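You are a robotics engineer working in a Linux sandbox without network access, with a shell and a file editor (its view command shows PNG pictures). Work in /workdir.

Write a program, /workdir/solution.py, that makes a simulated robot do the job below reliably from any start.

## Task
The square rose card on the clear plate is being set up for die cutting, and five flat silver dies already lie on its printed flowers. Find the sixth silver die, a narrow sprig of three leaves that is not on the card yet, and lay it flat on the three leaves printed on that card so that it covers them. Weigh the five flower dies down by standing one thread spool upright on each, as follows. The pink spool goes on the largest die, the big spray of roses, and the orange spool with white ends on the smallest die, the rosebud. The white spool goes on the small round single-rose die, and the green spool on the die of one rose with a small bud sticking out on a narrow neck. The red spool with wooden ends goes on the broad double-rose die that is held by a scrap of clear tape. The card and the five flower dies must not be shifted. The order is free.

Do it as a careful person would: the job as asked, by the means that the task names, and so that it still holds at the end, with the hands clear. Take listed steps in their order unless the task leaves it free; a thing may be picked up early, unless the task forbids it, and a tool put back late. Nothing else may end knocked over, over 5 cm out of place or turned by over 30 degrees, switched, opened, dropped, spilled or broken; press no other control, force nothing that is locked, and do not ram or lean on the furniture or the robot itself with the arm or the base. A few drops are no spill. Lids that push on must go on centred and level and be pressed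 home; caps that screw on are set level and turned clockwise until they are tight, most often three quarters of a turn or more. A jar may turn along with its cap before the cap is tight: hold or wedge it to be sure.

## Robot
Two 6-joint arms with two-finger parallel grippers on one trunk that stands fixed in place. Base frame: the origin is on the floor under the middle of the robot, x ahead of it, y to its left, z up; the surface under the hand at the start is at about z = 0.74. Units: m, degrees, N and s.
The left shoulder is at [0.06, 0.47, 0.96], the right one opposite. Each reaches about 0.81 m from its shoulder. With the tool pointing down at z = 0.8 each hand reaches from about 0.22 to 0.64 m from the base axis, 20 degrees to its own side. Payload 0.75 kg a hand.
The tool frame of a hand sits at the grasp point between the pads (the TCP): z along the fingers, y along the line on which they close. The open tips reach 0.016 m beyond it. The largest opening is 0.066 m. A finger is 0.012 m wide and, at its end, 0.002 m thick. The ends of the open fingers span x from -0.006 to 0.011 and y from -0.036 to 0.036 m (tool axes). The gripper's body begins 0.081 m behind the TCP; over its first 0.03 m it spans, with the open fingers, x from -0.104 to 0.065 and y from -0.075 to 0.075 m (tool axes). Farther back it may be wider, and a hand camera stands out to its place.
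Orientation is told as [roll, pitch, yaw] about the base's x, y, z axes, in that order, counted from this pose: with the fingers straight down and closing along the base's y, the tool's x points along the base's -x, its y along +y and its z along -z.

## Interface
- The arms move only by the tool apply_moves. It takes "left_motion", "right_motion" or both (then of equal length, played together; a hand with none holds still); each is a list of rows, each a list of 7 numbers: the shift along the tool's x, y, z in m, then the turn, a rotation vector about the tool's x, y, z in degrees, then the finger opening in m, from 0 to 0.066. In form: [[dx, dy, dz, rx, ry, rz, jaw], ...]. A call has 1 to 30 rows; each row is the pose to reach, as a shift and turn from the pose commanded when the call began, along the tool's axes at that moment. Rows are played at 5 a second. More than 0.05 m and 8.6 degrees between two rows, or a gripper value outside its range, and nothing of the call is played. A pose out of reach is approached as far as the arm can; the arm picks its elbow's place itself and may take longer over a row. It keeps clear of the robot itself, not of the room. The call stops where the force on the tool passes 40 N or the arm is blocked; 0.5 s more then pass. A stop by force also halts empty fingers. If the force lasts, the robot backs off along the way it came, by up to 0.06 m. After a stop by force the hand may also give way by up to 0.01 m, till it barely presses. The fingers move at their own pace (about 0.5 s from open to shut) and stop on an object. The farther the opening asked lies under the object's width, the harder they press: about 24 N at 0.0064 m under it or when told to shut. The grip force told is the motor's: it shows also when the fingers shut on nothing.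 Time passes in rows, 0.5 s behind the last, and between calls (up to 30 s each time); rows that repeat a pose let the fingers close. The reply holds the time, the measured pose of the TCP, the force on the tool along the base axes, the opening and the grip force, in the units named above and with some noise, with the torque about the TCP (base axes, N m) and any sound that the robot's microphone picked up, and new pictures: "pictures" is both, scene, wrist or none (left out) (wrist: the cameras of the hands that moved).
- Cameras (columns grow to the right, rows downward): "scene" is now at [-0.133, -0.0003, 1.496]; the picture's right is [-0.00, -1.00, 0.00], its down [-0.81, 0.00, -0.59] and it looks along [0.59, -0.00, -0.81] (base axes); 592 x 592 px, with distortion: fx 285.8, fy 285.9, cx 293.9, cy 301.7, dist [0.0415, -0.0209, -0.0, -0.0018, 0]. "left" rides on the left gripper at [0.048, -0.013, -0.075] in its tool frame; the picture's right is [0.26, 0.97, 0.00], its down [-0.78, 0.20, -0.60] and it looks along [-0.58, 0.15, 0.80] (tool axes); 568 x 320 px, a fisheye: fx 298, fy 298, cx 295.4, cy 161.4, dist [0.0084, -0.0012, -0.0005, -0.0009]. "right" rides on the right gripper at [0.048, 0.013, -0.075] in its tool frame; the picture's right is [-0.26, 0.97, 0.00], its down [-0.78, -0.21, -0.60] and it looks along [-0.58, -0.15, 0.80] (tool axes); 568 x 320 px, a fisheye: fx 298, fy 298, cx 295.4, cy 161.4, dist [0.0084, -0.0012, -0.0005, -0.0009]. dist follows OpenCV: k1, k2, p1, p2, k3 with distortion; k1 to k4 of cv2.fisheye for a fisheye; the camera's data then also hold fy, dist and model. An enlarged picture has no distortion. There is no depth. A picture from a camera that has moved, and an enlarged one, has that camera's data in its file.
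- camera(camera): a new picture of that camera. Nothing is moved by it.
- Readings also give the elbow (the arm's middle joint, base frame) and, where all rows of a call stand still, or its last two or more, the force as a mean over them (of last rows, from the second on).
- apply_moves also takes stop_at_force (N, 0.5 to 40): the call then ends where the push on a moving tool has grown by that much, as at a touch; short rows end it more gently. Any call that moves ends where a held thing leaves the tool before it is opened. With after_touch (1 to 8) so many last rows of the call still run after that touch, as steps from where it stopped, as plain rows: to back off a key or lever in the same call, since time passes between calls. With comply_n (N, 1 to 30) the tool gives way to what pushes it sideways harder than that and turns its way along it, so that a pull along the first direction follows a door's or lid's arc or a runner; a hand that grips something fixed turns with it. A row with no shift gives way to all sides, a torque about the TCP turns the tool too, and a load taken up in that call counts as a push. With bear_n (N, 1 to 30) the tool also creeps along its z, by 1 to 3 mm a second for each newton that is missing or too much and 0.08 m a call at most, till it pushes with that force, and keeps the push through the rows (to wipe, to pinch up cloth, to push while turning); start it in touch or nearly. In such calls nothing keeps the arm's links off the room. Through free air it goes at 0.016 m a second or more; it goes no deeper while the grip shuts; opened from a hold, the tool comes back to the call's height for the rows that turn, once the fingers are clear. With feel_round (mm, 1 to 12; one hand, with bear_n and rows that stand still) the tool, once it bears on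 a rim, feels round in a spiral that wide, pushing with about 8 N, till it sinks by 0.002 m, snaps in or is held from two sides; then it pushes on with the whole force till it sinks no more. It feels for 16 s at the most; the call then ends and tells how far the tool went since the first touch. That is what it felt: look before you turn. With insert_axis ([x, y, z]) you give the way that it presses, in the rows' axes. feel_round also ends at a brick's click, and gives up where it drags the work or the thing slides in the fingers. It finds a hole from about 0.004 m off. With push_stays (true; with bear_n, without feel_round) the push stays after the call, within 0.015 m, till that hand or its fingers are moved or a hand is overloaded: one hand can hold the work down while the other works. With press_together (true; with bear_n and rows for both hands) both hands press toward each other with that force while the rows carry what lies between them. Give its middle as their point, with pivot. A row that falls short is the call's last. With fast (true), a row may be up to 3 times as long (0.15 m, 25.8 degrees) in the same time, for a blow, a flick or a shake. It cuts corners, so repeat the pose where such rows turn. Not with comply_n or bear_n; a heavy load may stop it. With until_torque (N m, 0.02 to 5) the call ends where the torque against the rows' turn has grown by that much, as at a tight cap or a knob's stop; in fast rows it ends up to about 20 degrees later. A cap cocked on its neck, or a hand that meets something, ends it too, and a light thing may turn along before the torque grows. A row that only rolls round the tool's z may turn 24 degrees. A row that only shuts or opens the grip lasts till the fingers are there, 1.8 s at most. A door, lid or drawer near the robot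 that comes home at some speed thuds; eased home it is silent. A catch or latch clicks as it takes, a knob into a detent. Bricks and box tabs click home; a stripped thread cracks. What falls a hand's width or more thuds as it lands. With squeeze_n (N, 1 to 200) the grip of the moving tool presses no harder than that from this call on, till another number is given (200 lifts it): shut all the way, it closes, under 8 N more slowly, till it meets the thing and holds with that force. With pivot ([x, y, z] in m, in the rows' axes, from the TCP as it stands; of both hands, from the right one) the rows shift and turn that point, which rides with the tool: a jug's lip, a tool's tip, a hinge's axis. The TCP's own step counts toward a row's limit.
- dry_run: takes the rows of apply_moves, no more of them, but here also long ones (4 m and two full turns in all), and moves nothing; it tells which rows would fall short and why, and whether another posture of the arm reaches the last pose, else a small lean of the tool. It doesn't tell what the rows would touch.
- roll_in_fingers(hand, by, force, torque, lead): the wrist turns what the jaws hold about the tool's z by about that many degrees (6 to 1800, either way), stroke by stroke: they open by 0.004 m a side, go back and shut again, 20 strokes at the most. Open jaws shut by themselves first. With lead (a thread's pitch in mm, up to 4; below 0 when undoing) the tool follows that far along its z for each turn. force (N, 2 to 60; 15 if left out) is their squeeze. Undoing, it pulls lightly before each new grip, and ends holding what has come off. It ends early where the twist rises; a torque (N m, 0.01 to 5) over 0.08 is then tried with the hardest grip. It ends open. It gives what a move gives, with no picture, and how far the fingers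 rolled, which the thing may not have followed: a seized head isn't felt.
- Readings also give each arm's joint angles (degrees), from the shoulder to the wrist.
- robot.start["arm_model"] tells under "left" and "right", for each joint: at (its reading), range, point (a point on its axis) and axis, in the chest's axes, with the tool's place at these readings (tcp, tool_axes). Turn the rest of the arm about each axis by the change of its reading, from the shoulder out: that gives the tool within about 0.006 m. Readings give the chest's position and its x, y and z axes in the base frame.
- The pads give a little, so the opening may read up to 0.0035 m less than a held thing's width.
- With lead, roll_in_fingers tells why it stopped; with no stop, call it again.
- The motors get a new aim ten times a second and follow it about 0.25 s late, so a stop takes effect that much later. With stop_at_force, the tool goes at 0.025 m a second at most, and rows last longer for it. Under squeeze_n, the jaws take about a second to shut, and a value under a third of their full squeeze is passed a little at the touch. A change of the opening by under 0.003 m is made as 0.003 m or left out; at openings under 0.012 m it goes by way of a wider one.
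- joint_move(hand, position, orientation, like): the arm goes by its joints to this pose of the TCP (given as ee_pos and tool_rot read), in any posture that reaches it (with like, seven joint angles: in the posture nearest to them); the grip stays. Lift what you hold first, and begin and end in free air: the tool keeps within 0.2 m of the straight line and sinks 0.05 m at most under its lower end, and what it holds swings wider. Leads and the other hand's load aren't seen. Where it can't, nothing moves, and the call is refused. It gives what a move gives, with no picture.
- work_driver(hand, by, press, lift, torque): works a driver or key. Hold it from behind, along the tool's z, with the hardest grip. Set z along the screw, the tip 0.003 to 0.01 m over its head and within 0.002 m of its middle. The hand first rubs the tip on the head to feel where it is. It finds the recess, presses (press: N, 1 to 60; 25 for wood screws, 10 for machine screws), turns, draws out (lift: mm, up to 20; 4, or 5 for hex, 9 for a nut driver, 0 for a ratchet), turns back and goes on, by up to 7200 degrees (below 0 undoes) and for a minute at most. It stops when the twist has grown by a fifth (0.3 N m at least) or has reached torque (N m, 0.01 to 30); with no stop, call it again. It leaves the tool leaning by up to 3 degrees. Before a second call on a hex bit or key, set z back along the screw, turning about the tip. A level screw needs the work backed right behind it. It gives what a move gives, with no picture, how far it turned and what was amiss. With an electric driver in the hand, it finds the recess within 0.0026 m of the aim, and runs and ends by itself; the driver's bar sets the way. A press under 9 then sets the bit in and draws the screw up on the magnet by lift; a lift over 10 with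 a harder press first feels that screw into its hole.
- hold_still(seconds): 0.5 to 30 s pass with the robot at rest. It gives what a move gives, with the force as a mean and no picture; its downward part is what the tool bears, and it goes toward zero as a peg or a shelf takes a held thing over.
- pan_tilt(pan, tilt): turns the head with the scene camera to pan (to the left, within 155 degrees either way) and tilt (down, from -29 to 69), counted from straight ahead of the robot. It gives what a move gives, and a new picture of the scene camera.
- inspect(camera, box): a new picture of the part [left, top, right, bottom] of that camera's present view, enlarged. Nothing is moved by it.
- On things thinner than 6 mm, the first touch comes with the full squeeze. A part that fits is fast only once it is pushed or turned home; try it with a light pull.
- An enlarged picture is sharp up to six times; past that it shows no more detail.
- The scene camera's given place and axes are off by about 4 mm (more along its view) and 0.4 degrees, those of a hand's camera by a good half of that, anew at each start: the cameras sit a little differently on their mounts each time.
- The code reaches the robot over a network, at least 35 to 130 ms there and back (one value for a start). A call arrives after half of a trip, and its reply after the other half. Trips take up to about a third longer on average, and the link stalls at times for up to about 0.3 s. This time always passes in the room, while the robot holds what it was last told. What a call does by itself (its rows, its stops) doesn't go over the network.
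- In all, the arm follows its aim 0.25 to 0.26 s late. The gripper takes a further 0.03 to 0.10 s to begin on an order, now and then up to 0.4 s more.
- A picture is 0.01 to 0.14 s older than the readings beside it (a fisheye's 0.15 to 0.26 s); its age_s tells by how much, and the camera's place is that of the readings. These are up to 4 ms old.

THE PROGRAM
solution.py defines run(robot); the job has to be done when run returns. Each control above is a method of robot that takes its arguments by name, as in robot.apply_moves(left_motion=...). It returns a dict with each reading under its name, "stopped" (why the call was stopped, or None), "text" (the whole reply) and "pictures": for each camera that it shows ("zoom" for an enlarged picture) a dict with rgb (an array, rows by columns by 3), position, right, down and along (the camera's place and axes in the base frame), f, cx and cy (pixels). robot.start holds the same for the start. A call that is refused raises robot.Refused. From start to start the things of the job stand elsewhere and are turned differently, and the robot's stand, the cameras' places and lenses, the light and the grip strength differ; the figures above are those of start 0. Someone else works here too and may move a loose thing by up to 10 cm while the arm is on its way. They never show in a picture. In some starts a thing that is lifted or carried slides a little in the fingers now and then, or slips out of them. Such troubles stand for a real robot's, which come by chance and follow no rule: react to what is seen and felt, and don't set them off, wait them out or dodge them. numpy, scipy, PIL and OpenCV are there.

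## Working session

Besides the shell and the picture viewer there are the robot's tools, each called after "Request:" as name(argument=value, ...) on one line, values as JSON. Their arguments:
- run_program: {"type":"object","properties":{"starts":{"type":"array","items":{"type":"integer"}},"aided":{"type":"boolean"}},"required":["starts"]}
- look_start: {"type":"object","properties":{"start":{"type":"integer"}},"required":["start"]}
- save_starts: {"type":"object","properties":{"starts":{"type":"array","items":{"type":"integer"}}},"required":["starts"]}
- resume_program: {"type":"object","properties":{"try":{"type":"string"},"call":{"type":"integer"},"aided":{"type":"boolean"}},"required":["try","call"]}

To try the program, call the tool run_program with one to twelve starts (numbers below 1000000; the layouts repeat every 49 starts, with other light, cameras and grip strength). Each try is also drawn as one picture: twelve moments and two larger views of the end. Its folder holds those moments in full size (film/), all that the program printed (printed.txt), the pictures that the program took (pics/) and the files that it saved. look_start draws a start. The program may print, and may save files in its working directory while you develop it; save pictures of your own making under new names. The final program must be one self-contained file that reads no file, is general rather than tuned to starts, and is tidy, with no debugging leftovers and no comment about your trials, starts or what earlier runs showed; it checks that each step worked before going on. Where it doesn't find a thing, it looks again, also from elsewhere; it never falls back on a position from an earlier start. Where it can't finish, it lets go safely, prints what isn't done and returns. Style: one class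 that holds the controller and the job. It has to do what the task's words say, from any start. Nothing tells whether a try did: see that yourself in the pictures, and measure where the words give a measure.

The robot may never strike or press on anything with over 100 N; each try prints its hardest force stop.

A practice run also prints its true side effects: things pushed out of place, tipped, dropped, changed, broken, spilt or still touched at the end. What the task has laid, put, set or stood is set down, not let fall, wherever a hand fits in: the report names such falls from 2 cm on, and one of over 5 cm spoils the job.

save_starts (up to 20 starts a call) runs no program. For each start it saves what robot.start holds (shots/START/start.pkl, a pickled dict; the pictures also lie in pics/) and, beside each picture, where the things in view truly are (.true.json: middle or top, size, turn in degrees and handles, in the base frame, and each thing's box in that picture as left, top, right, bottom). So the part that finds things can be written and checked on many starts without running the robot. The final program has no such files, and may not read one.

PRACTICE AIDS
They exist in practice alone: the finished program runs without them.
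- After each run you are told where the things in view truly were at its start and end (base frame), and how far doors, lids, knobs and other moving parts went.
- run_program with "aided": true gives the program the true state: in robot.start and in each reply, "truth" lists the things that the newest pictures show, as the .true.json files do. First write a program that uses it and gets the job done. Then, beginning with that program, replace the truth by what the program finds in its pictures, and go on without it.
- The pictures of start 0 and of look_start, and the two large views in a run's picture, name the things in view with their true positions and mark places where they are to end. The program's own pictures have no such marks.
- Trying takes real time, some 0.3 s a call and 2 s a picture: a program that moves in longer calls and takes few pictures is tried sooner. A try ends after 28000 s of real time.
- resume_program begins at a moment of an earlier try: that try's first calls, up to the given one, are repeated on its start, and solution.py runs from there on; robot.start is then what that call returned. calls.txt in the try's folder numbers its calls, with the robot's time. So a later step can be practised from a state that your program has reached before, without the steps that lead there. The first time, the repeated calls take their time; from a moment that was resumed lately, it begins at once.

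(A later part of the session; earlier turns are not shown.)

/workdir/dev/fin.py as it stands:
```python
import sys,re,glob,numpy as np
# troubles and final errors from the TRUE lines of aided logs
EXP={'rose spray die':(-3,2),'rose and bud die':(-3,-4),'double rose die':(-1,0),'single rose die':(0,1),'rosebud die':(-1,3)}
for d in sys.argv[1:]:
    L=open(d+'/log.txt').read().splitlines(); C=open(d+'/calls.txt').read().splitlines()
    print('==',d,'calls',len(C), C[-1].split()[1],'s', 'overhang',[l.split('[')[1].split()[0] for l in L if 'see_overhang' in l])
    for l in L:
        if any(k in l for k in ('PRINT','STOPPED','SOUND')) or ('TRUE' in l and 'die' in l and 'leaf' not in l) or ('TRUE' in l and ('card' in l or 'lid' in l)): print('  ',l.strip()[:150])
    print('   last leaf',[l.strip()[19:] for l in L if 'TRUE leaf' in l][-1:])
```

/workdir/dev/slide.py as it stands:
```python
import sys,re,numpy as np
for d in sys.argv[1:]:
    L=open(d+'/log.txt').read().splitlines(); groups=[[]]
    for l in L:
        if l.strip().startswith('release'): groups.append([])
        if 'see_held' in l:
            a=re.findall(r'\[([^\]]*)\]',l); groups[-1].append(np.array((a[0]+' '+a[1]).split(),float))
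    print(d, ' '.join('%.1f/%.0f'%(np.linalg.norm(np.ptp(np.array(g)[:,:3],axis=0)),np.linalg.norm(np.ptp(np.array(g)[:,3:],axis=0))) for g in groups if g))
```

View /workdir/runs/039_start108/film.png

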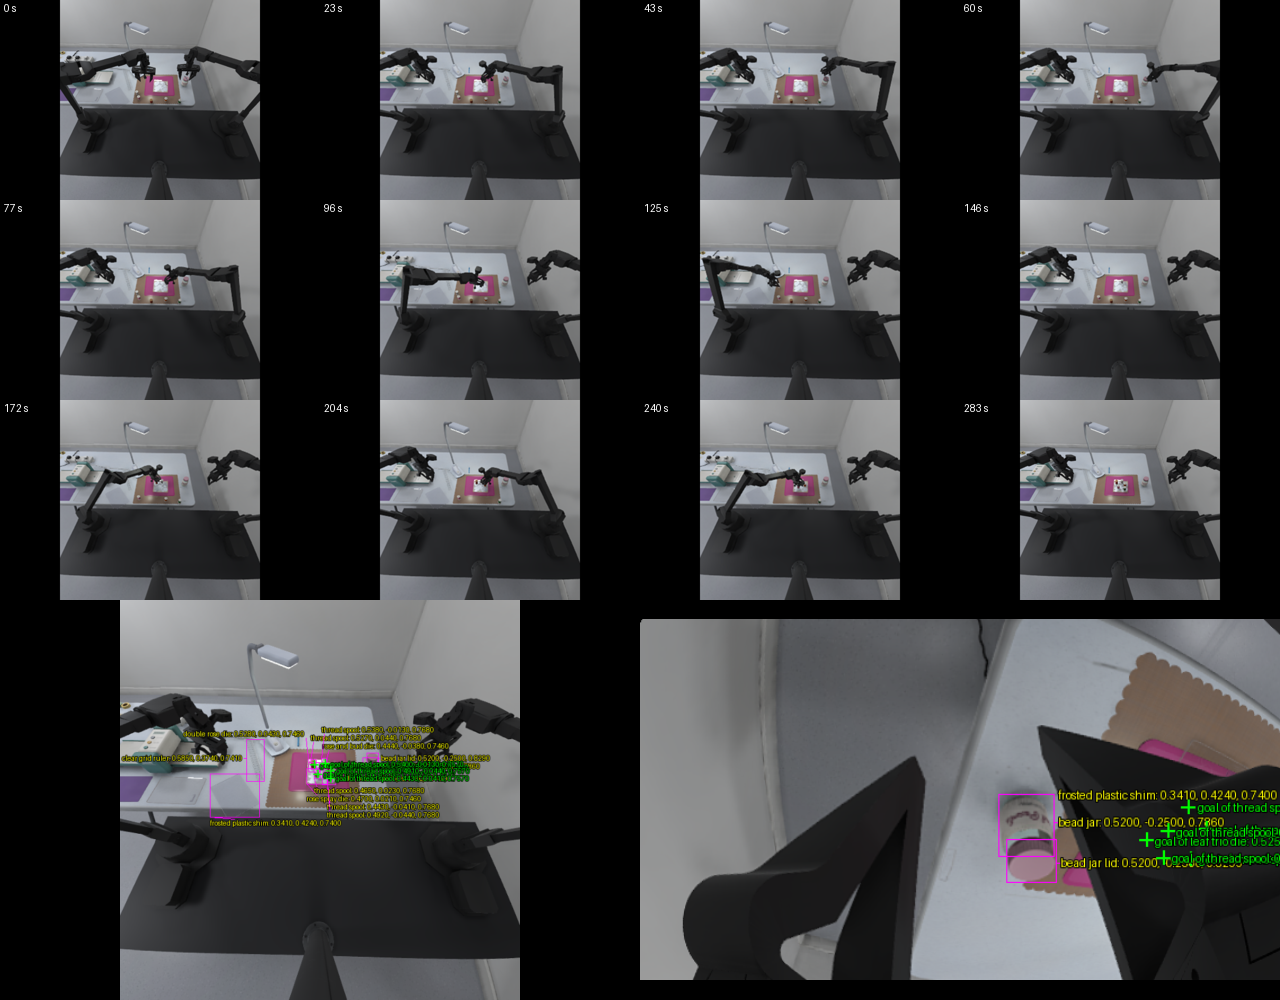

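Request:
run_program(starts=[111,112,113,114,115,116,117,118,119,120,121,122], aided=true)

```text
start 111: the program ran to its end; ended at 291 s after 200 calls; force stops 0; side effects: none; picture: runs/040_start111/film.png
truly, at the start (base frame, m): leaf trio die middle [0.471, -0.251, 0.837], turned -90.0 degrees; leaves printed on the pink topper top [0.475, -0.056, 0.746], turned -92.0 degrees; thread spool middle [0.256, 0.239, 0.762], turned -144.0 degrees; rose spray die middle [0.42, 0.021, 0.746], turned -92.0 degrees; thread spool middle [0.274, -0.098, 0.762], turned 121.0 degrees; rose and bud die middle [0.394, -0.038, 0.746], turned -92.0 degrees; thread spool middle [0.273, 0.122, 0.762], turned 111.0 degrees; double rose die middle [0.478, 0.043, 0.746], turned -92.0 degrees; thread spool middle [0.328, 0.206, 0.762], turned 154.0 degrees; single rose die middle [0.49, -0.014, 0.746], turned -92.0 degrees; thread spool middle [0.279, -0.018, 0.762], turned -21.0 degrees; rosebud die middle [0.442, -0.048, 0.746], turned -92.0 degrees; lamp head middle [0.577, 0.163, 1.196], turned to -0.0 degrees (shut 0.0, open 60.0); brown non-stick liner middle [0.424, 0.034, 0.74], turned -90.0 degrees; scored cutting plate middle [0.418, 0.001, 0.744], turned -91.0 degrees; pink rose topper card middle [0.439, 0.001, 0.746], turned -92.0 degrees
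truly, at the end (base frame, m): leaf trio die middle [0.474, -0.056, 0.746], turned -92.0 degrees; thread spool middle [0.416, 0.023, 0.768], turned -35.0 degrees; rose spray die middle [0.42, 0.021, 0.746], turned -92.0 degrees; thread spool middle [0.392, -0.041, 0.768], turned 43.0 degrees; rose and bud die middle [0.394, -0.038, 0.746], turned -92.0 degrees; thread spool middle [0.476, 0.043, 0.768], turned 147.0 degrees; double rose die middle [0.478, 0.043, 0.746], turned -92.0 degrees; thread spool middle [0.49, -0.012, 0.768], turned 101.0 degrees; single rose die middle [0.49, -0.014, 0.746], turned -92.0 degrees; thread spool middle [0.442, -0.045, 0.768], turned -68.0 degrees; rosebud die middle [0.442, -0.048, 0.746], turned -92.0 degrees; bead jar lid middle [0.47, -0.25, 0.829], turned -90.0 degrees; frosted plastic shim middle [0.29, 0.424, 0.74], turned -52.0 degrees; bead jar middle [0.47, -0.25, 0.786], turned -90.0 degrees; clear grid ruler middle [0.535, 0.374, 0.741], turned 23.0 degrees; lamp switch middle [0.611, 0.258, 0.786], turned to 9.0 degrees (shut -9.0, open 9.0)
truly, parts that move: lamp head turns from 0 (shut) to 60 (open) degrees: -0 at the start, -0 to -0 on the way, -0 at the end; lamp switch turns from -9 (shut) to 9 (open) degrees: 9 at the start, 9 to 9 on the way, 9 at the end
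the red spool is not where it was seen

start 112: the program ran to its end; ended at 274 s after 202 calls; force stops 0; side effects: none; picture: runs/040_start112/film.png
truly, at the start (base frame, m): leaf trio die middle [0.521, -0.201, 0.837], turned -90.0 degrees; leaves printed on the pink topper top [0.525, -0.006, 0.746], turned -92.0 degrees; thread spool middle [0.341, 0.208, 0.762], turned 169.0 degrees; rose spray die middle [0.47, 0.071, 0.746], turned -92.0 degrees; thread spool middle [0.342, -0.074, 0.762], turned -1.0 degrees; rose and bud die middle [0.444, 0.012, 0.746], turned -92.0 degrees; thread spool middle [0.319, 0.156, 0.762], turned 70.0 degrees; double rose die middle [0.528, 0.093, 0.746], turned -92.0 degrees; thread spool middle [0.384, 0.297, 0.762], turned -9.0 degrees; single rose die middle [0.54, 0.036, 0.746], turned -92.0 degrees; thread spool middle [0.335, 0.039, 0.762], turned -172.0 degrees; rosebud die middle [0.492, 0.002, 0.746], turned -92.0 degrees; lamp head middle [0.627, 0.213, 1.196], turned to -0.0 degrees (shut 0.0, open 60.0); brown non-stick liner middle [0.474, 0.084, 0.74], turned -90.0 degrees; scored cutting plate middle [0.468, 0.051, 0.744], turned -91.0 degrees; pink rose topper card middle [0.489, 0.051, 0.746], turned -92.0 degrees
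truly, at the end (base frame, m): leaf trio die middle [0.523, -0.006, 0.746], turned -92.0 degrees; leaves printed on the pink topper top [0.525, -0.006, 0.746], turned -92.0 degrees; thread spool middle [0.466, 0.072, 0.768], turned 177.0 degrees; rose spray die middle [0.47, 0.071, 0.746], turned -92.0 degrees; thread spool middle [0.442, 0.008, 0.768], turned -34.0 degrees; rose and bud die middle [0.444, 0.012, 0.746], turned -92.0 degrees; thread spool middle [0.527, 0.092, 0.768], turned 112.0 degrees; double rose die middle [0.528, 0.093, 0.746], turned -92.0 degrees; thread spool middle [0.54, 0.037, 0.768], turned 38.0 degrees; single rose die middle [0.54, 0.036, 0.746], turned -92.0 degrees; thread spool middle [0.492, 0.006, 0.768], turned 175.0 degrees; rosebud die middle [0.492, 0.002, 0.746], turned -92.0 degrees; frosted plastic shim middle [0.341, 0.474, 0.74], turned -52.0 degrees; bead jar lid middle [0.52, -0.2, 0.829], turned -90.0 degrees; bead jar middle [0.52, -0.2, 0.786], turned -90.0 degrees; clear grid ruler middle [0.585, 0.424, 0.741], turned 23.0 degrees
truly, parts that move: lamp head turns from 0 (shut) to 60 (open) degrees: -0 at the start, -0 to -0 on the way, -0 at the end; lamp switch turns from -9 (shut) to 9 (open) degrees: 9 at the start, 9 to 9 on the way, 9 at the end

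start 113: the program ran to its end; ended at 306 s after 210 calls; force stops 0; side effects: none; picture: runs/040_start113/film.png
truly, at the start (base frame, m): leaf trio die middle [0.571, -0.301, 0.837], turned -90.0 degrees; leaves printed on the pink topper top [0.575, -0.106, 0.746], turned -92.0 degrees; thread spool middle [0.397, 0.192, 0.762], turned 112.0 degrees; rose spray die middle [0.52, -0.029, 0.746], turned -92.0 degrees; thread spool middle [0.367, -0.222, 0.762], turned 9.0 degrees; rose and bud die middle [0.494, -0.088, 0.746], turned -92.0 degrees; thread spool middle [0.367, 0.071, 0.762], turned -94.0 degrees; double rose die middle [0.578, -0.007, 0.746], turned -92.0 degrees; thread spool middle [0.482, 0.156, 0.762], turned 138.0 degrees; single rose die middle [0.59, -0.064, 0.746], turned -92.0 degrees; thread spool middle [0.353, -0.064, 0.762], turned -140.0 degrees; rosebud die middle [0.542, -0.098, 0.746], turned -92.0 degrees; brown non-stick liner middle [0.524, -0.016, 0.74], turned -90.0 degrees; scored cutting plate middle [0.518, -0.049, 0.744], turned -91.0 degrees; bead jar lid middle [0.57, -0.3, 0.829], turned -90.0 degrees; pink rose topper card middle [0.539, -0.049, 0.746], turned -92.0 degrees
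truly, at the end (base frame, m): leaf trio die middle [0.574, -0.106, 0.746], turned -92.0 degrees; leaves printed on the pink topper top [0.575, -0.106, 0.746], turned -92.0 degrees; thread spool middle [0.515, -0.027, 0.768], turned 153.0 degrees; rose spray die middle [0.52, -0.029, 0.746], turned -92.0 degrees; thread spool middle [0.491, -0.092, 0.768], turned -8.0 degrees; rose and bud die middle [0.494, -0.088, 0.746], turned -92.0 degrees; thread spool middle [0.577, -0.008, 0.768], turned -136.0 degrees; double rose die middle [0.578, -0.007, 0.746], turned -92.0 degrees; thread spool middle [0.59, -0.064, 0.768], turned 58.0 degrees; single rose die middle [0.59, -0.064, 0.746], turned -92.0 degrees; thread spool middle [0.542, -0.095, 0.768], turned -156.0 degrees; rosebud die middle [0.542, -0.098, 0.746], turned -92.0 degrees; frosted plastic shim middle [0.391, 0.374, 0.74], turned -52.0 degrees; bead jar lid middle [0.57, -0.3, 0.829], turned -90.0 degrees; bead jar middle [0.57, -0.3, 0.786], turned -90.0 degrees; smooth top plate middle [0.415, 0.655, 0.742], turned -2.0 degrees

start 114: the program ran to its end; ended at 289 s after 200 calls; force stops 0; side effects: none; picture: runs/040_start114/film.png
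truly, at the start (base frame, m): leaf trio die middle [0.521, -0.251, 0.837], turned -90.0 degrees; leaves printed on the pink topper top [0.525, -0.056, 0.746], turned -92.0 degrees; thread spool middle [0.333, 0.184, 0.762], turned 132.0 degrees; rose spray die middle [0.47, 0.021, 0.746], turned -92.0 degrees; thread spool middle [0.331, -0.144, 0.762], turned 154.0 degrees; rose and bud die middle [0.444, -0.038, 0.746], turned -92.0 degrees; thread spool middle [0.325, 0.129, 0.762], turned -42.0 degrees; double rose die middle [0.528, 0.043, 0.746], turned -92.0 degrees; thread spool middle [0.416, 0.229, 0.762], turned -139.0 degrees; single rose die middle [0.54, -0.014, 0.746], turned -92.0 degrees; thread spool middle [0.307, -0.07, 0.762], turned 33.0 degrees; rosebud die middle [0.492, -0.048, 0.746], turned -92.0 degrees; brown non-stick liner middle [0.474, 0.034, 0.74], turned -90.0 degrees; lamp head middle [0.627, 0.163, 1.196], turned to -0.0 degrees (shut 0.0, open 60.0); scored cutting plate middle [0.468, 0.001, 0.744], turned -91.0 degrees; pink rose topper card middle [0.489, 0.001, 0.746], turned -92.0 degrees
truly, at the end (base frame, m): leaf trio die middle [0.526, -0.056, 0.746], turned -92.0 degrees; leaves printed on the pink topper top [0.525, -0.056, 0.746], turned -92.0 degrees; thread spool middle [0.467, 0.022, 0.768], turned 131.0 degrees; rose spray die middle [0.47, 0.021, 0.746], turned -92.0 degrees; thread spool middle [0.443, -0.042, 0.768], turned 123.0 degrees; rose and bud die middle [0.444, -0.038, 0.746], turned -92.0 degrees; thread spool middle [0.529, 0.044, 0.768], turned -2.0 degrees; double rose die middle [0.528, 0.043, 0.746], turned -92.0 degrees; thread spool middle [0.538, -0.013, 0.768], turned -73.0 degrees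; single rose die middle [0.54, -0.014, 0.746], turned -92.0 degrees; thread spool middle [0.491, -0.043, 0.768], turned 0.0 degrees; rosebud die middle [0.492, -0.048, 0.746], turned -92.0 degrees; frosted plastic shim middle [0.341, 0.424, 0.74], turned -52.0 degrees; bead jar lid middle [0.52, -0.25, 0.829], turned -90.0 degrees; bead jar middle [0.52, -0.25, 0.786], turned -90.0 degrees; clear grid ruler middle [0.585, 0.374, 0.741], turned 23.0 degrees
truly, parts that move: lamp head turns from 0 (shut) to 60 (open) degrees: -0 at the start, -0 to -0 on the way, -0 at the end; lamp switch turns from -9 (shut) to 9 (open) degrees: 9 at the start, 9 to 9 on the way, 9 at the end
the white spool is not where it was seen

start 115: the program ran to its end; ended at 270 s after 200 calls; force stops 0; side effects: none; picture: runs/040_start115/film.png
truly, at the start (base frame, m): leaf trio die middle [0.521, -0.201, 0.837], turned -90.0 degrees; leaves printed on the pink topper top [0.525, -0.006, 0.746], turned -92.0 degrees; thread spool middle [0.304, 0.233, 0.762], turned 41.0 degrees; rose spray die middle [0.47, 0.071, 0.746], turned -92.0 degrees; thread spool middle [0.317, -0.065, 0.762], turned 129.0 degrees; rose and bud die middle [0.444, 0.012, 0.746], turned -92.0 degrees; thread spool middle [0.319, 0.109, 0.762], turned -152.0 degrees; double rose die middle [0.528, 0.093, 0.746], turned -92.0 degrees; thread spool middle [0.445, 0.268, 0.762], turned 120.0 degrees; single rose die middle [0.54, 0.036, 0.746], turned -92.0 degrees; thread spool middle [0.324, -0.007, 0.762], turned 104.0 degrees; rosebud die middle [0.492, 0.002, 0.746], turned -92.0 degrees; bead jar lid middle [0.52, -0.2, 0.829], turned -90.0 degrees; brown non-stick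 liner middle [0.474, 0.084, 0.74], turned -90.0 degrees; bead jar middle [0.52, -0.2, 0.786], turned -90.0 degrees; scored cutting plate middle [0.468, 0.051, 0.744], turned -91.0 degrees
truly, at the end (base frame, m): leaf trio die middle [0.524, -0.006, 0.746], turned -92.0 degrees; thread spool middle [0.465, 0.074, 0.768], turned 91.0 degrees; rose spray die middle [0.47, 0.071, 0.746], turned -92.0 degrees; thread spool middle [0.442, 0.008, 0.768], turned 91.0 degrees; rose and bud die middle [0.444, 0.012, 0.746], turned -92.0 degrees; thread spool middle [0.526, 0.091, 0.768], turned -137.0 degrees; double rose die middle [0.528, 0.093, 0.746], turned -92.0 degrees; thread spool middle [0.539, 0.038, 0.768], turned 156.0 degrees; single rose die middle [0.54, 0.036, 0.746], turned -92.0 degrees; thread spool middle [0.492, 0.007, 0.768], turned 72.0 degrees; rosebud die middle [0.492, 0.002, 0.746], turned -92.0 degrees; frosted plastic shim middle [0.341, 0.474, 0.74], turned -52.0 degrees; bead jar lid middle [0.52, -0.2, 0.829], turned -90.0 degrees; bead jar middle [0.52, -0.2, 0.786], turned -90.0 degrees; clear grid ruler middle [0.585, 0.424, 0.741], turned 23.0 degrees; lamp head middle [0.627, 0.213, 1.196], turned to -0.0 degrees (shut 0.0, open 60.0)
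truly, parts that move: lamp switch turns from -9 (shut) to 9 (open) degrees: 9 at the start, 9 to 9 on the way, 9 at the end; lamp head turns from 0 (shut) to 60 (open) degrees: -0 at the start, -0 to -0 on the way, -0 at the end

start 116: the program ran to its end; ended at 293 s after 201 calls; force stops 0; side effects: none; picture: runs/040_start116/film.png
truly, at the start (base frame, m): leaf trio die middle [0.521, -0.251, 0.837], turned -90.0 degrees; leaves printed on the pink topper top [0.525, -0.056, 0.746], turned -92.0 degrees; thread spool middle [0.305, 0.242, 0.762], turned 47.0 degrees; rose spray die middle [0.47, 0.021, 0.746], turned -92.0 degrees; thread spool middle [0.375, -0.178, 0.762], turned -5.0 degrees; rose and bud die middle [0.444, -0.038, 0.746], turned -92.0 degrees; thread spool middle [0.315, 0.129, 0.762], turned -57.0 degrees; double rose die middle [0.528, 0.043, 0.746], turned -92.0 degrees; thread spool middle [0.441, 0.226, 0.762], turned 20.0 degrees; single rose die middle [0.54, -0.014, 0.746], turned -92.0 degrees; thread spool middle [0.331, -0.085, 0.762], turned 119.0 degrees; rosebud die middle [0.492, -0.048, 0.746], turned -92.0 degrees; lamp head middle [0.627, 0.163, 1.196], turned to -0.0 degrees (shut 0.0, open 60.0); brown non-stick liner middle [0.474, 0.034, 0.74], turned -90.0 degrees; scored cutting plate middle [0.468, 0.001, 0.744], turned -91.0 degrees; pink rose topper card middle [0.489, 0.001, 0.746], turned -92.0 degrees
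truly, at the end (base frame, m): leaf trio die middle [0.525, -0.056, 0.746], turned -93.0 degrees; leaves printed on the pink topper top [0.525, -0.056, 0.746], turned -92.0 degrees; thread spool middle [0.465, 0.024, 0.768], turned 103.0 degrees; rose spray die middle [0.47, 0.021, 0.746], turned -92.0 degrees; thread spool middle [0.441, -0.043, 0.768], turned -19.0 degrees; rose and bud die middle [0.444, -0.038, 0.746], turned -92.0 degrees; thread spool middle [0.526, 0.042, 0.768], turned -6.0 degrees; double rose die middle [0.528, 0.043, 0.746], turned -92.0 degrees; thread spool middle [0.539, -0.012, 0.768], turned 68.0 degrees; single rose die middle [0.54, -0.014, 0.746], turned -92.0 degrees; thread spool middle [0.49, -0.044, 0.768], turned 109.0 degrees; rosebud die middle [0.492, -0.048, 0.746], turned -92.0 degrees; frosted plastic shim middle [0.34, 0.424, 0.74], turned -52.0 degrees; bead jar lid middle [0.52, -0.25, 0.829], turned -90.0 degrees; bead jar middle [0.52, -0.25, 0.786], turned -90.0 degrees; clear grid ruler middle [0.585, 0.374, 0.741], turned 23.0 degrees
truly, parts that move: lamp head turns from 0 (shut) to 60 (open) degrees: -0 at the start, -0 to -0 on the way, -0 at the end; lamp switch turns from -9 (shut) to 9 (open) degrees: 9 at the start, 9 to 9 on the way, 9 at the end

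start 117: the program ran to its end; ended at 311 s after 215 calls; force stops 0; side effects: none; picture: runs/040_start117/film.png
truly, at the start (base frame, m): leaf trio die middle [0.471, -0.301, 0.837], turned -90.0 degrees; leaves printed on the pink topper top [0.475, -0.106, 0.746], turned -92.0 degrees; thread spool middle [0.322, 0.156, 0.762], turned 69.0 degrees; rose spray die middle [0.42, -0.029, 0.746], turned -92.0 degrees; thread spool middle [0.266, -0.169, 0.762], turned 164.0 degrees; rose and bud die middle [0.394, -0.088, 0.746], turned -92.0 degrees; thread spool middle [0.246, 0.07, 0.762], turned 127.0 degrees; double rose die middle [0.478, -0.007, 0.746], turned -92.0 degrees; thread spool middle [0.395, 0.196, 0.762], turned 84.0 degrees; single rose die middle [0.49, -0.064, 0.746], turned -92.0 degrees; thread spool middle [0.283, -0.07, 0.762], turned 66.0 degrees; rosebud die middle [0.442, -0.098, 0.746], turned -92.0 degrees; bead jar lid middle [0.47, -0.3, 0.829], turned -90.0 degrees; bead jar middle [0.47, -0.3, 0.786], turned -90.0 degrees; scored cutting plate middle [0.418, -0.049, 0.744], turned -91.0 degrees; pink rose topper card middle [0.439, -0.049, 0.746], turned -92.0 degrees
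truly, at the end (base frame, m): leaf trio die middle [0.475, -0.106, 0.746], turned -93.0 degrees; leaves printed on the pink topper top [0.475, -0.106, 0.746], turned -92.0 degrees; thread spool middle [0.415, -0.025, 0.768], turned 95.0 degrees; rose spray die middle [0.42, -0.029, 0.746], turned -92.0 degrees; thread spool middle [0.392, -0.092, 0.768], turned 98.0 degrees; rose and bud die middle [0.394, -0.088, 0.746], turned -92.0 degrees; thread spool middle [0.479, -0.009, 0.768], turned -158.0 degrees; double rose die middle [0.478, -0.007, 0.746], turned -92.0 degrees; thread spool middle [0.489, -0.064, 0.768], turned -44.0 degrees; single rose die middle [0.49, -0.064, 0.746], turned -92.0 degrees; thread spool middle [0.441, -0.095, 0.768], turned 18.0 degrees; rosebud die middle [0.442, -0.098, 0.746], turned -92.0 degrees; bead jar lid middle [0.47, -0.3, 0.829], turned -90.0 degrees; frosted plastic shim middle [0.291, 0.374, 0.74], turned -52.0 degrees; bead jar middle [0.47, -0.3, 0.786], turned -90.0 degrees; clear grid ruler middle [0.535, 0.324, 0.741], turned 23.0 degrees
truly, parts that move: lamp head turns from 0 (shut) to 60 (open) degrees: -0 at the start, -0 to -0 on the way, -0 at the end; lamp switch turns from -9 (shut) to 9 (open) degrees: 9 at the start, 9 to 9 on the way, 9 at the end

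start 118: the program ran to its end; ended at 276 s after 195 calls; force stops 0; side effects: none; picture: runs/040_start118/film.png
truly, at the start (base frame, m): leaf trio die middle [0.471, -0.251, 0.837], turned -90.0 degrees; leaves printed on the pink topper top [0.475, -0.056, 0.746], turned -92.0 degrees; thread spool middle [0.27, 0.17, 0.762], turned 157.0 degrees; rose spray die middle [0.42, 0.021, 0.746], turned -92.0 degrees; thread spool middle [0.283, -0.068, 0.762], turned -107.0 degrees; rose and bud die middle [0.394, -0.038, 0.746], turned -92.0 degrees; thread spool middle [0.245, 0.061, 0.762], turned -85.0 degrees; double rose die middle [0.478, 0.043, 0.746], turned -92.0 degrees; thread spool middle [0.37, 0.227, 0.762], turned 33.0 degrees; single rose die middle [0.49, -0.014, 0.746], turned -92.0 degrees; thread spool middle [0.276, -0.016, 0.762], turned 73.0 degrees; rosebud die middle [0.442, -0.048, 0.746], turned -92.0 degrees; lamp head middle [0.577, 0.163, 1.196], turned to -0.0 degrees (shut 0.0, open 60.0); brown non-stick liner middle [0.424, 0.034, 0.74], turned -90.0 degrees; scored cutting plate middle [0.418, 0.001, 0.744], turned -91.0 degrees; pink rose topper card middle [0.439, 0.001, 0.746], turned -92.0 degrees
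truly, at the end (base frame, m): leaf trio die middle [0.474, -0.057, 0.746], turned -92.0 degrees; thread spool middle [0.416, 0.023, 0.768], turned -139.0 degrees; rose spray die middle [0.42, 0.021, 0.746], turned -92.0 degrees; thread spool middle [0.393, -0.042, 0.768], turned -166.0 degrees; rose and bud die middle [0.394, -0.038, 0.746], turned -92.0 degrees; thread spool middle [0.478, 0.042, 0.768], turned 15.0 degrees; double rose die middle [0.478, 0.043, 0.746], turned -92.0 degrees; thread spool middle [0.489, -0.013, 0.768], turned 82.0 degrees; single rose die middle [0.49, -0.015, 0.746], turned -92.0 degrees; thread spool middle [0.441, -0.045, 0.768], turned 27.0 degrees; rosebud die middle [0.442, -0.048, 0.746], turned -92.0 degrees; bead jar lid middle [0.47, -0.25, 0.829], turned -90.0 degrees; frosted plastic shim middle [0.291, 0.424, 0.74], turned -52.0 degrees; bead jar middle [0.47, -0.25, 0.786], turned -90.0 degrees; clear grid ruler middle [0.535, 0.374, 0.741], turned 23.0 degrees; lamp switch middle [0.611, 0.258, 0.786], turned to 9.0 degrees (shut -9.0, open 9.0)
truly, parts that move: lamp head turns from 0 (shut) to 60 (open) degrees: -0 at the start, -0 to -0 on the way, -0 at the end; lamp switch turns from -9 (shut) to 9 (open) degrees: 9 at the start, 9 to 9 on the way, 9 at the end

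start 119: the program ran to its end; ended at 289 s after 200 calls; force stops 0; side effects: none; picture: runs/040_start119/film.png
truly, at the start (base frame, m): leaf trio die middle [0.571, -0.201, 0.837], turned -90.0 degrees; leaves printed on the pink topper top [0.575, -0.006, 0.746], turned -92.0 degrees; thread spool middle [0.36, 0.264, 0.762], turned -132.0 degrees; rose spray die middle [0.52, 0.071, 0.746], turned -92.0 degrees; thread spool middle [0.356, -0.016, 0.762], turned 44.0 degrees; rose and bud die middle [0.494, 0.012, 0.746], turned -92.0 degrees; thread spool middle [0.382, 0.143, 0.762], turned 88.0 degrees; double rose die middle [0.578, 0.093, 0.746], turned -92.0 degrees; thread spool middle [0.421, 0.297, 0.762], turned -159.0 degrees; single rose die middle [0.59, 0.036, 0.746], turned -92.0 degrees; thread spool middle [0.368, 0.041, 0.762], turned 113.0 degrees; rosebud die middle [0.542, 0.002, 0.746], turned -92.0 degrees; frosted plastic shim middle [0.391, 0.474, 0.74], turned -52.0 degrees; brown non-stick liner middle [0.524, 0.084, 0.74], turned -90.0 degrees; lamp head middle [0.677, 0.213, 1.196], turned to -0.0 degrees (shut 0.0, open 60.0); scored cutting plate middle [0.518, 0.051, 0.744], turned -91.0 degrees
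truly, at the end (base frame, m): leaf trio die middle [0.575, -0.006, 0.746], turned -93.0 degrees; thread spool middle [0.517, 0.073, 0.768], turned -88.0 degrees; rose spray die middle [0.52, 0.071, 0.746], turned -92.0 degrees; thread spool middle [0.493, 0.008, 0.768], turned 76.0 degrees; rose and bud die middle [0.494, 0.012, 0.746], turned -92.0 degrees; thread spool middle [0.576, 0.093, 0.768], turned 67.0 degrees; double rose die middle [0.578, 0.093, 0.746], turned -92.0 degrees; thread spool middle [0.59, 0.037, 0.768], turned -103.0 degrees; single rose die middle [0.591, 0.036, 0.746], turned -92.0 degrees; thread spool middle [0.539, 0.006, 0.768], turned 79.0 degrees; frosted plastic shim middle [0.391, 0.474, 0.74], turned -52.0 degrees; bead jar lid middle [0.57, -0.2, 0.829], turned -90.0 degrees; bead jar middle [0.57, -0.2, 0.786], turned -90.0 degrees; clear grid ruler middle [0.635, 0.424, 0.741], turned 23.0 degrees; lamp head middle [0.677, 0.213, 1.196], turned to -0.0 degrees (shut 0.0, open 60.0); brown non-stick liner middle [0.524, 0.084, 0.74], turned -90.0 degrees
truly, parts that move: lamp head turns from 0 (shut) to 60 (open) degrees: -0 at the start, -0 to -0 on the way, -0 at the end; lamp switch turns from -9 (shut) to 9 (open) degrees: 9 at the start, 9 to 9 on the way, 9 at the end

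start 120: the program ran to its end; ended at 294 s after 204 calls; force stops 0; side effects: none; picture: runs/040_start120/film.png
truly, at the start (base frame, m): leaf trio die middle [0.521, -0.251, 0.837], turned -90.0 degrees; leaves printed on the pink topper top [0.525, -0.056, 0.746], turned -92.0 degrees; thread spool middle [0.307, 0.159, 0.762], turned 154.0 degrees; rose spray die middle [0.47, 0.021, 0.746], turned -92.0 degrees; thread spool middle [0.328, -0.166, 0.762], turned -54.0 degrees; rose and bud die middle [0.444, -0.038, 0.746], turned -92.0 degrees; thread spool middle [0.32, 0.059, 0.762], turned -83.0 degrees; double rose die middle [0.528, 0.043, 0.746], turned -92.0 degrees; thread spool middle [0.391, 0.243, 0.762], turned -51.0 degrees; single rose die middle [0.54, -0.014, 0.746], turned -92.0 degrees; thread spool middle [0.322, -0.07, 0.762], turned -46.0 degrees; rosebud die middle [0.492, -0.048, 0.746], turned -92.0 degrees; bead jar lid middle [0.52, -0.25, 0.829], turned -90.0 degrees; bead jar middle [0.52, -0.25, 0.786], turned -90.0 degrees; lamp head middle [0.627, 0.163, 1.196], turned to -0.0 degrees (shut 0.0, open 60.0); brown non-stick liner middle [0.474, 0.034, 0.74], turned -90.0 degrees
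truly, at the end (base frame, m): leaf trio die middle [0.524, -0.056, 0.746], turned -93.0 degrees; leaves printed on the pink topper top [0.525, -0.056, 0.746], turned -92.0 degrees; thread spool middle [0.467, 0.023, 0.768], turned -162.0 degrees; rose spray die middle [0.47, 0.021, 0.746], turned -92.0 degrees; thread spool middle [0.444, -0.043, 0.768], turned -75.0 degrees; rose and bud die middle [0.444, -0.038, 0.746], turned -92.0 degrees; thread spool middle [0.527, 0.041, 0.768], turned -59.0 degrees; double rose die middle [0.528, 0.043, 0.746], turned -92.0 degrees; thread spool middle [0.539, -0.012, 0.768], turned 8.0 degrees; single rose die middle [0.54, -0.014, 0.746], turned -92.0 degrees; thread spool middle [0.49, -0.044, 0.768], turned -68.0 degrees; rosebud die middle [0.492, -0.048, 0.746], turned -92.0 degrees; frosted plastic shim middle [0.34, 0.424, 0.74], turned -52.0 degrees; bead jar lid middle [0.52, -0.25, 0.829], turned -90.0 degrees; bead jar middle [0.52, -0.25, 0.786], turned -90.0 degrees; clear grid ruler middle [0.585, 0.374, 0.741], turned 23.0 degrees
truly, parts that move: lamp head turns from 0 (shut) to 60 (open) degrees: -0 at the start, -0 to -0 on the way, -0 at the end; lamp switch turns from -9 (shut) to 9 (open) degrees: 9 at the start, 9 to 9 on the way, 9 at the end

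start 121: the program ran to its end; ended at 293 s after 201 calls; force stops 0; side effects: none; picture: runs/040_start121/film.png
truly, at the start (base frame, m): leaf trio die middle [0.471, -0.251, 0.837], turned -90.0 degrees; leaves printed on the pink topper top [0.475, -0.056, 0.746], turned -92.0 degrees; thread spool middle [0.276, 0.148, 0.762], turned -62.0 degrees; rose spray die middle [0.42, 0.021, 0.746], turned -92.0 degrees; thread spool middle [0.247, -0.12, 0.762], turned 180.0 degrees; rose and bud die middle [0.394, -0.038, 0.746], turned -92.0 degrees; thread spool middle [0.255, 0.088, 0.762], turned -12.0 degrees; double rose die middle [0.478, 0.043, 0.746], turned -92.0 degrees; thread spool middle [0.317, 0.209, 0.762], turned -126.0 degrees; single rose die middle [0.49, -0.014, 0.746], turned -92.0 degrees; thread spool middle [0.275, -0.015, 0.762], turned 137.0 degrees; rosebud die middle [0.442, -0.048, 0.746], turned -92.0 degrees; bead jar lid middle [0.47, -0.25, 0.829], turned -90.0 degrees; lamp head middle [0.577, 0.163, 1.196], turned to -0.0 degrees (shut 0.0, open 60.0); bead jar middle [0.47, -0.25, 0.786], turned -90.0 degrees; scored cutting plate middle [0.418, 0.001, 0.744], turned -91.0 degrees
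truly, at the end (base frame, m): leaf trio die middle [0.476, -0.055, 0.746], turned -93.0 degrees; thread spool middle [0.416, 0.022, 0.768], turned 3.0 degrees; rose spray die middle [0.42, 0.021, 0.746], turned -92.0 degrees; thread spool middle [0.392, -0.041, 0.768], turned 70.0 degrees; rose and bud die middle [0.394, -0.038, 0.746], turned -92.0 degrees; thread spool middle [0.477, 0.042, 0.768], turned 75.0 degrees; double rose die middle [0.478, 0.043, 0.746], turned -92.0 degrees; thread spool middle [0.489, -0.012, 0.768], turned -69.0 degrees; single rose die middle [0.49, -0.014, 0.746], turned -92.0 degrees; thread spool middle [0.441, -0.046, 0.768], turned 91.0 degrees; rosebud die middle [0.442, -0.048, 0.746], turned -92.0 degrees; bead jar lid middle [0.47, -0.25, 0.829], turned -90.0 degrees; frosted plastic shim middle [0.291, 0.424, 0.74], turned -52.0 degrees; bead jar middle [0.47, -0.25, 0.786], turned -90.0 degrees; clear grid ruler middle [0.535, 0.374, 0.741], turned 23.0 degrees; lamp switch middle [0.611, 0.258, 0.786], turned to 9.0 degrees (shut -9.0, open 9.0)
truly, parts that move: lamp head turns from 0 (shut) to 60 (open) degrees: -0 at the start, -0 to -0 on the way, -0 at the end; lamp switch turns from -9 (shut) to 9 (open) degrees: 9 at the start, 9 to 9 on the way, 9 at the end
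the red spool is not where it was seen

start 122: the program ran to its end; ended at 289 s after 204 calls; force stops 0; side effects: none; picture: runs/040_start122/film.png
truly, at the start (base frame, m): leaf trio die middle [0.521, -0.251, 0.837], turned -90.0 degrees; leaves printed on the pink topper top [0.525, -0.056, 0.746], turned -92.0 degrees; thread spool middle [0.294, 0.19, 0.762], turned -104.0 degrees; rose spray die middle [0.47, 0.021, 0.746], turned -92.0 degrees; thread spool middle [0.33, -0.178, 0.762], turned 85.0 degrees; rose and bud die middle [0.444, -0.038, 0.746], turned -92.0 degrees; thread spool middle [0.338, 0.102, 0.762], turned -80.0 degrees; double rose die middle [0.528, 0.043, 0.746], turned -92.0 degrees; thread spool middle [0.358, 0.223, 0.762], turned 76.0 degrees; single rose die middle [0.54, -0.014, 0.746], turned -92.0 degrees; thread spool middle [0.334, -0.079, 0.762], turned -78.0 degrees; rosebud die middle [0.492, -0.048, 0.746], turned -92.0 degrees; lamp head middle [0.627, 0.163, 1.196], turned to -0.0 degrees (shut 0.0, open 60.0); brown non-stick liner middle [0.474, 0.034, 0.74], turned -90.0 degrees; lamp switch middle [0.661, 0.258, 0.786], turned to 9.0 degrees (shut -9.0, open 9.0); scored cutting plate middle [0.468, 0.001, 0.744], turned -91.0 degrees
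truly, at the end (base frame, m): leaf trio die middle [0.525, -0.056, 0.746], turned -93.0 degrees; leaves printed on the pink topper top [0.525, -0.056, 0.746], turned -92.0 degrees; thread spool middle [0.466, 0.022, 0.768], turned -51.0 degrees; rose spray die middle [0.47, 0.021, 0.746], turned -92.0 degrees; thread spool middle [0.442, -0.041, 0.768], turned 67.0 degrees; rose and bud die middle [0.444, -0.038, 0.746], turned -92.0 degrees; thread spool middle [0.526, 0.043, 0.768], turned -50.0 degrees; double rose die middle [0.528, 0.043, 0.746], turned -92.0 degrees; thread spool middle [0.539, -0.013, 0.768], turned 141.0 degrees; single rose die middle [0.54, -0.014, 0.746], turned -92.0 degrees; thread spool middle [0.49, -0.045, 0.768], turned -88.0 degrees; rosebud die middle [0.492, -0.048, 0.746], turned -92.0 degrees; frosted plastic shim middle [0.341, 0.424, 0.74], turned -52.0 degrees; bead jar lid middle [0.52, -0.25, 0.829], turned -90.0 degrees; bead jar middle [0.52, -0.25, 0.786], turned -90.0 degrees; clear grid ruler middle [0.585, 0.374, 0.741], turned 23.0 degrees
truly, parts that move: lamp head turns from 0 (shut) to 60 (open) degrees: -0 at the start, -0 to -0 on the way, -0 at the end; lamp switch turns from -9 (shut) to 9 (open) degrees: 9 at the start, 9 to 9 on the way, 9 at the end
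```

```bash
cd /workdir && python3 dev/fin.py runs/040_* | grep -v "last leaf" | cut -c1-120; python3 dev/slide.py runs/040_*; grep -l "does not hold\|does not see the load" runs/*/printed.txt; for s in 111 114 121; do grep -B3 -A3 "PRINT" runs/040_start$s/log.txt | cut -c1-150; done; du -sh runs; df -h /workdir | tail -1
```

```text
== runs/040_start111 calls 200 291.2 s overhang ['-0.2', '10.8']
   PRINT the red spool is not where it was seen
== runs/040_start112 calls 202 273.7 s overhang ['0.1', '10.8']
== runs/040_start113 calls 210 305.8 s overhang ['-0.3', '10.3']
== runs/040_start114 calls 200 288.8 s overhang ['-0.5', '10.4']
   PRINT the white spool is not where it was seen
== runs/040_start115 calls 200 270.2 s overhang ['-0.5', '10.9']
== runs/040_start116 calls 201 292.6 s overhang ['-0.2', '10.5']
== runs/040_start117 calls 215 311.2 s overhang ['-0.4', '10.9']
== runs/040_start118 calls 195 276.4 s overhang ['0.1', '10.8']
   TRUE single rose die (0.49, -0.015, 0.746, -92.0, 0)
== runs/040_start119 calls 200 289.2 s overhang ['-0.7', '11.3']
   TRUE single rose die (0.591, 0.036, 0.746, -92.0, 0)
== runs/040_start120 calls 204 294.1 s overhang ['-0.6', '9.9']
== runs/040_start121 calls 201 293.2 s overhang ['-0.2', '10.4']
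   PRINT the red spool is not where it was seen
== runs/040_start122 calls 204 288.9 s overhang ['-0.4', '10.1']
runs/040_start111 1.3/1 0.2/0 0.3/0 0.2/0 0.2/0 0.3/1
runs/040_start112 1.2/1 0.2/0 0.2/0 0.3/0 0.7/1 0.2/0
runs/040_start113 2.5/2 0.1/0 0.2/0 0.7/1 0.1/0 0.2/0 0.2/1
runs/040_start114 0.8/2 0.5/1 0.6/0 0.2/0 0.2/1 0.1/0
runs/040_start115 2.8/2 0.2/0 0.6/1 0.2/0 0.6/1 0.2/0
runs/040_start116 0.9/1 0.2/0 0.5/1 0.1/0 0.3/0 0.1/0
runs/040_start117 1.3/1 0.4/1 0.5/1 0.2/0 0.2/0 0.1/1 0.3/0
runs/040_start118 1.1/1 0.4/0 0.3/0 0.2/0 0.6/0 0.2/0
runs/040_start119 1.8/1 0.3/0 0.1/0 0.5/0 0.2/0 0.1/0
runs/040_start120 1.5/1 0.7/0 0.8/1 0.1/0 0.3/1 0.2/0
runs/040_start121 1.0/1 0.2/0 3.9/2 0.1/0 0.3/1 0.2/0
runs/040_start122 1.5/1 0.4/0 0.5/0 0.2/0 0.2/1 0.2/0
runs/036_start21/printed.txt
runs/036_start9/printed.txt
      TRUE thread spool (0.281, 0.186, 0.762, 110.0, 0)
  move c98 t141 l to [269.1 123.3 810. ] miss [ 0.2 -0.1  1. ] h-110 l14
   #71 spool 0.18 n32 d [ 1.1  2.2 -1.6] [-0.3 -0.2 -0. ] at [267.4 117.5 734.4] yaw 0.0 tilt 0.3
PRINT the red spool is not where it was seen
  move c100 t146 l to [ 320.   366.7 1000. ] miss [-0.4 -0.2 -2.2] h-31 l0
survey c102 t146 w(483,-18) r(276,180) o(273,-23) p(251,233) g(268,-103)
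route c102 t146 red left cost 3.0 [ 14.  -93.3] [471.8  37.  746.5]
      TRUE thread spool (0.337, 0.229, 0.762, -138.0, 0)
  move c75 t112 l to [413.5 261.  811.6] miss [ 0.2 -0.   1.6] h-93 l26
   #51 spool 0.21 n39 d [-2.1  0.5 -4.8] [-0.1 -0.2 -0. ] at [410.6 242.3 735.7] yaw 0.0 tilt 0.3
PRINT the white spool is not where it was seen
  move c77 t116 l to [ 320.   366.7 1000. ] miss [-0.8  0.8 -1.9] h-31 l0
survey c79 t116 w(336,243) r(324,143) o(308,-56) p(332,198) g(332,-130)
route c79 t116 white left cost 6.3 [  30.  -109.5] [539.    2.9 746.5]
      TRUE thread spool (0.255, 0.057, 0.762, -7.0, 0)
  move c95 t138 l to [259.3 106.8 810.7] miss [ 0.3 -0.6  0.1] h-133 l18
   #71 spool 0.41 n75 d [ 7.8 -2.2 -0.1] [-0.   0.5  0. ] at [258.9  95.8 737.3] yaw 0.0 tilt 0.5
PRINT the red spool is not where it was seen
  move c97 t145 l to [ 320.   366.7 1000. ] miss [-0.9 -0.2 -1.1] h-31 l0
survey c99 t145 w(484,-4) r(251,63) o(272,-9) p(272,154) g(245,-114)
route c99 t145 red left cost 3.1 [  18.  -134.8] [473.7  50.4 746.5]
5.7G	runs
/dev/vda        252G  7.5G   74G  10% /
```

```bash
cd /workdir && for r in 020_start6 020_start9 025_start7; do echo == $r; head -c 600 runs/$r/printed.txt | tail -c 200; tail -25 runs/$r/solution.py | grep -n "drop\|grip\|release" | head -5; grep -v "#" runs/$r/log.txt | tail -9 | cut -c1-140; done; grep -v "#" runs/039_start101/log.txt | grep -A14 "route.*white" | cut -c1-130 | head -0; grep "see_held\|ease_in\|release" runs/039_start101/log.txt | sed -n 5,12p | cut -c1-130
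```

```text
== 020_start6
cannot reach [ 0.5 -0.1  0.7]
the left arm cannot reach [ 0.5 -0.1  0.7]
the left arm cannot reach [ 0.5 -0.1  0.7]
the white spool is not where it was seen
Not done: the leaf die is not on its print
10:        elif name == 'grip': log(' ', tag, a, self.opening(a[0]))
17:for _n in ('move', 'settle', 'grip', 'survey', 'route', 'see_held', 'see_overhang'): traced(_n)
  move c216 t285 r to [443.9 -41.7 786.6] miss [-2.3 -2.5 -2.1] h28 l11
      TRUE thread spool (0.442, -0.043, 0.771, 70.0, 0)
  settle c217 t286 r to [443.9 -41.7 786.6] miss [0.4 0.8 0.7] h28 l11
      TRUE thread spool (0.441, -0.043, 0.768, 70.0, 0)
  grip c218 t287 ('right', 0.038) 0.0382
  move c219 t290 r to [435.7 -46.8 835.1] miss [0.7 0.8 2.2] h28 l10
  move c221 t294 r to [ 320.  -366.5 1000. ] miss [-1.5  0.7 -1.3] h31 l0
survey c222 t294 w(537,-14) r(529,46) o(491,-45) p(466,23) g(440,-45)
PRINT Not done: the leaf die is not on its print
== 020_start9
ie is not where it was seen
the left arm cannot reach [ 0.5 -0.1  0.7]
the left arm cannot reach [ 0.5 -0.1  0.7]
the left arm cannot reach [ 0.5 -0.1  0.7]
Not done: the leaf die is not on its print
10:        elif name == 'grip': log(' ', tag, a, self.opening(a[0]))
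17:for _n in ('move', 'settle', 'grip', 'survey', 'route', 'see_held', 'see_overhang'): traced(_n)
      TRUE thread spool (0.443, -0.042, 0.772, 88.0, 0)
  move c205 t287 r to [434.2 -35.1 784.7] miss [-0.5 -0.1 -1.2] h30 l10
  settle c205 t287 r to [434.2 -35.1 784.7] miss [-0.5 -0.1 -1.2] h30 l10
      TRUE thread spool (0.444, -0.041, 0.768, 90.0, 0)
  grip c206 t288 ('right', 0.038) 0.0375
  move c207 t291 r to [427.2 -39.6 834.9] miss [-0.2 -0.1  2.4] h30 l10
  move c209 t295 r to [ 320.  -366.5 1000. ] miss [-0.8 -2.  -0.8] h31 l0
survey c210 t295 w(528,-6) r(517,48) o(481,-39) p(458,27) g(434,-35)
PRINT Not done: the leaf die is not on its print
== 025_start7
20:    J.release(hand, 0.02)
spot [ 333.8 -264.7  740.3]
      TRUE leaf trio die (0.33, -0.269, 0.75, -109.0, 2)
  move c40 t55 r to [ 308.4 -267.5  767.7] miss [-0.6 -0.2  1.5] h25 l20
      TRUE leaf trio die (0.329, -0.269, 0.744, -109.0, 2)
  move c41 t57 r to [ 308.4 -267.5  761.7] miss [ 0.8 -0.4  1.7] h25 l20
      TRUE leaf trio die (0.329, -0.269, 0.74, -109.0, 0)
  grip c42 t58 ('right', 0.02) 0.02
  move c43 t60 r to [ 285.9 -276.3  823.4] miss [-0.7 -0.6 -0.4] h25 l20
  move c46 t63 r to [ 320.  -366.7 1000. ] miss [-0.2  0.8 -0.1] h31 l0
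  release c55 t80 ('right', 0.0183) 0.0185
  see_held c79 t113 [11.9  0.2 34.6] [-17.7   0.2 -54.5] 0.0231
  see_held c81 t117 [ 9.3  1.  34.8] [-14.3  -1.2 -55.5] 0.0229
  see_held c84 t120 [ 9.2  1.  34.3] [-13.2  -0.6 -55.7] 0.0229
  ease_in c90 t127 miss [ 0.7 -1.4 -0.8] elbow 24
  release c91 t128 ('left', 0.038) 0.038
  see_held c107 t151 [ 8.7  0.1 34.7] [-14.4   0.2 -55.5] 0.0229
  see_held c109 t155 [ 8.6  0.1 35.1] [-14.3   0.3 -55.5] 0.0229
```

```bash
cd /workdir && for r in 020_start6 020_start9; do echo == $r; grep -v "#" runs/$r/log.txt | grep -B9 -m1 -A2 "PRINT" | cut -c1-140; done; grep -c . /dev/null; grep -h "ease_in" runs/039_*/log.txt runs/040_*/log.txt | awk '{print $NF}' | sort -n | uniq -c | head -5
```

```text
== 020_start6
  settle c38 t51 r to [ 493.9 -265.8  852.1] miss [ 0.3 -0.2  0.9] h42 l22
      TRUE leaf trio die (0.513, -0.253, 0.838, -84.0, 2)
      TRUE bead jar lid (0.52, -0.249, 0.829, -91.0, 0)
  grip c39 t52 ('right', 0) 0.012
      TRUE leaf trio die (0.507, -0.254, 0.848, -83.0, 2)
  move c40 t54 r to [ 490.4 -267.7  864.1] miss [0.8 0.5 1.7] h42 l22
  see_held c41 t54 [-16.5  -3.9  23.3] [-21.6   1.  -53.1] 0.012
      TRUE leaf trio die (0.537, -0.187, 0.741, 99.0, 0)
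   STOPPED 42 stopped in row 7 (right hand): the held thing left the tool; the commanded pose is now the measured one
PRINT the right arm was stopped: stopped in row 7 (right hand): the held thing left the tool; the commanded pose is now the measured one
  grip c43 t58 ('right', 0) 0.0
  move c44 t60 r to [ 487.1 -166.1  890. ] miss [ -2.   -1.9 -10.3] h37 l22
== 020_start9
  move c38 t53 r to [ 478.6 -261.4  853.8] miss [0.2 1.1 2. ] h40 l22
  settle c42 t58 r to [ 478.6 -261.4  853.8] miss [-0.3 -0.4 -0.6] h40 l22
      TRUE leaf trio die (0.51, -0.252, 0.838, -81.0, 4)
  grip c43 t60 ('right', 0) 0.0118
      TRUE leaf trio die (0.506, -0.255, 0.851, -82.0, 5)
  move c44 t62 r to [ 475.1 -263.2  865.8] miss [-0.   0.6 -0.6] h40 l22
  see_held c45 t62 [-15.6  -2.3  23.4] [-20.2   0.8 -53.6] 0.0118
      TRUE leaf trio die (0.512, -0.158, 0.741, 113.0, 180)
   STOPPED 46 stopped in row 9 (right hand): the held thing left the tool; the commanded pose is now the measured one
PRINT the right arm was stopped: stopped in row 9 (right hand): the held thing left the tool; the commanded pose is now the measured one
  grip c47 t67 ('right', 0) 0.0
  move c48 t69 r to [ 479.8 -125.6  890. ] miss [ -3.5  -1.7 -11.2] h32 l21
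0
      1 24
      1 39
      1 41
      1 43
      1 44
```

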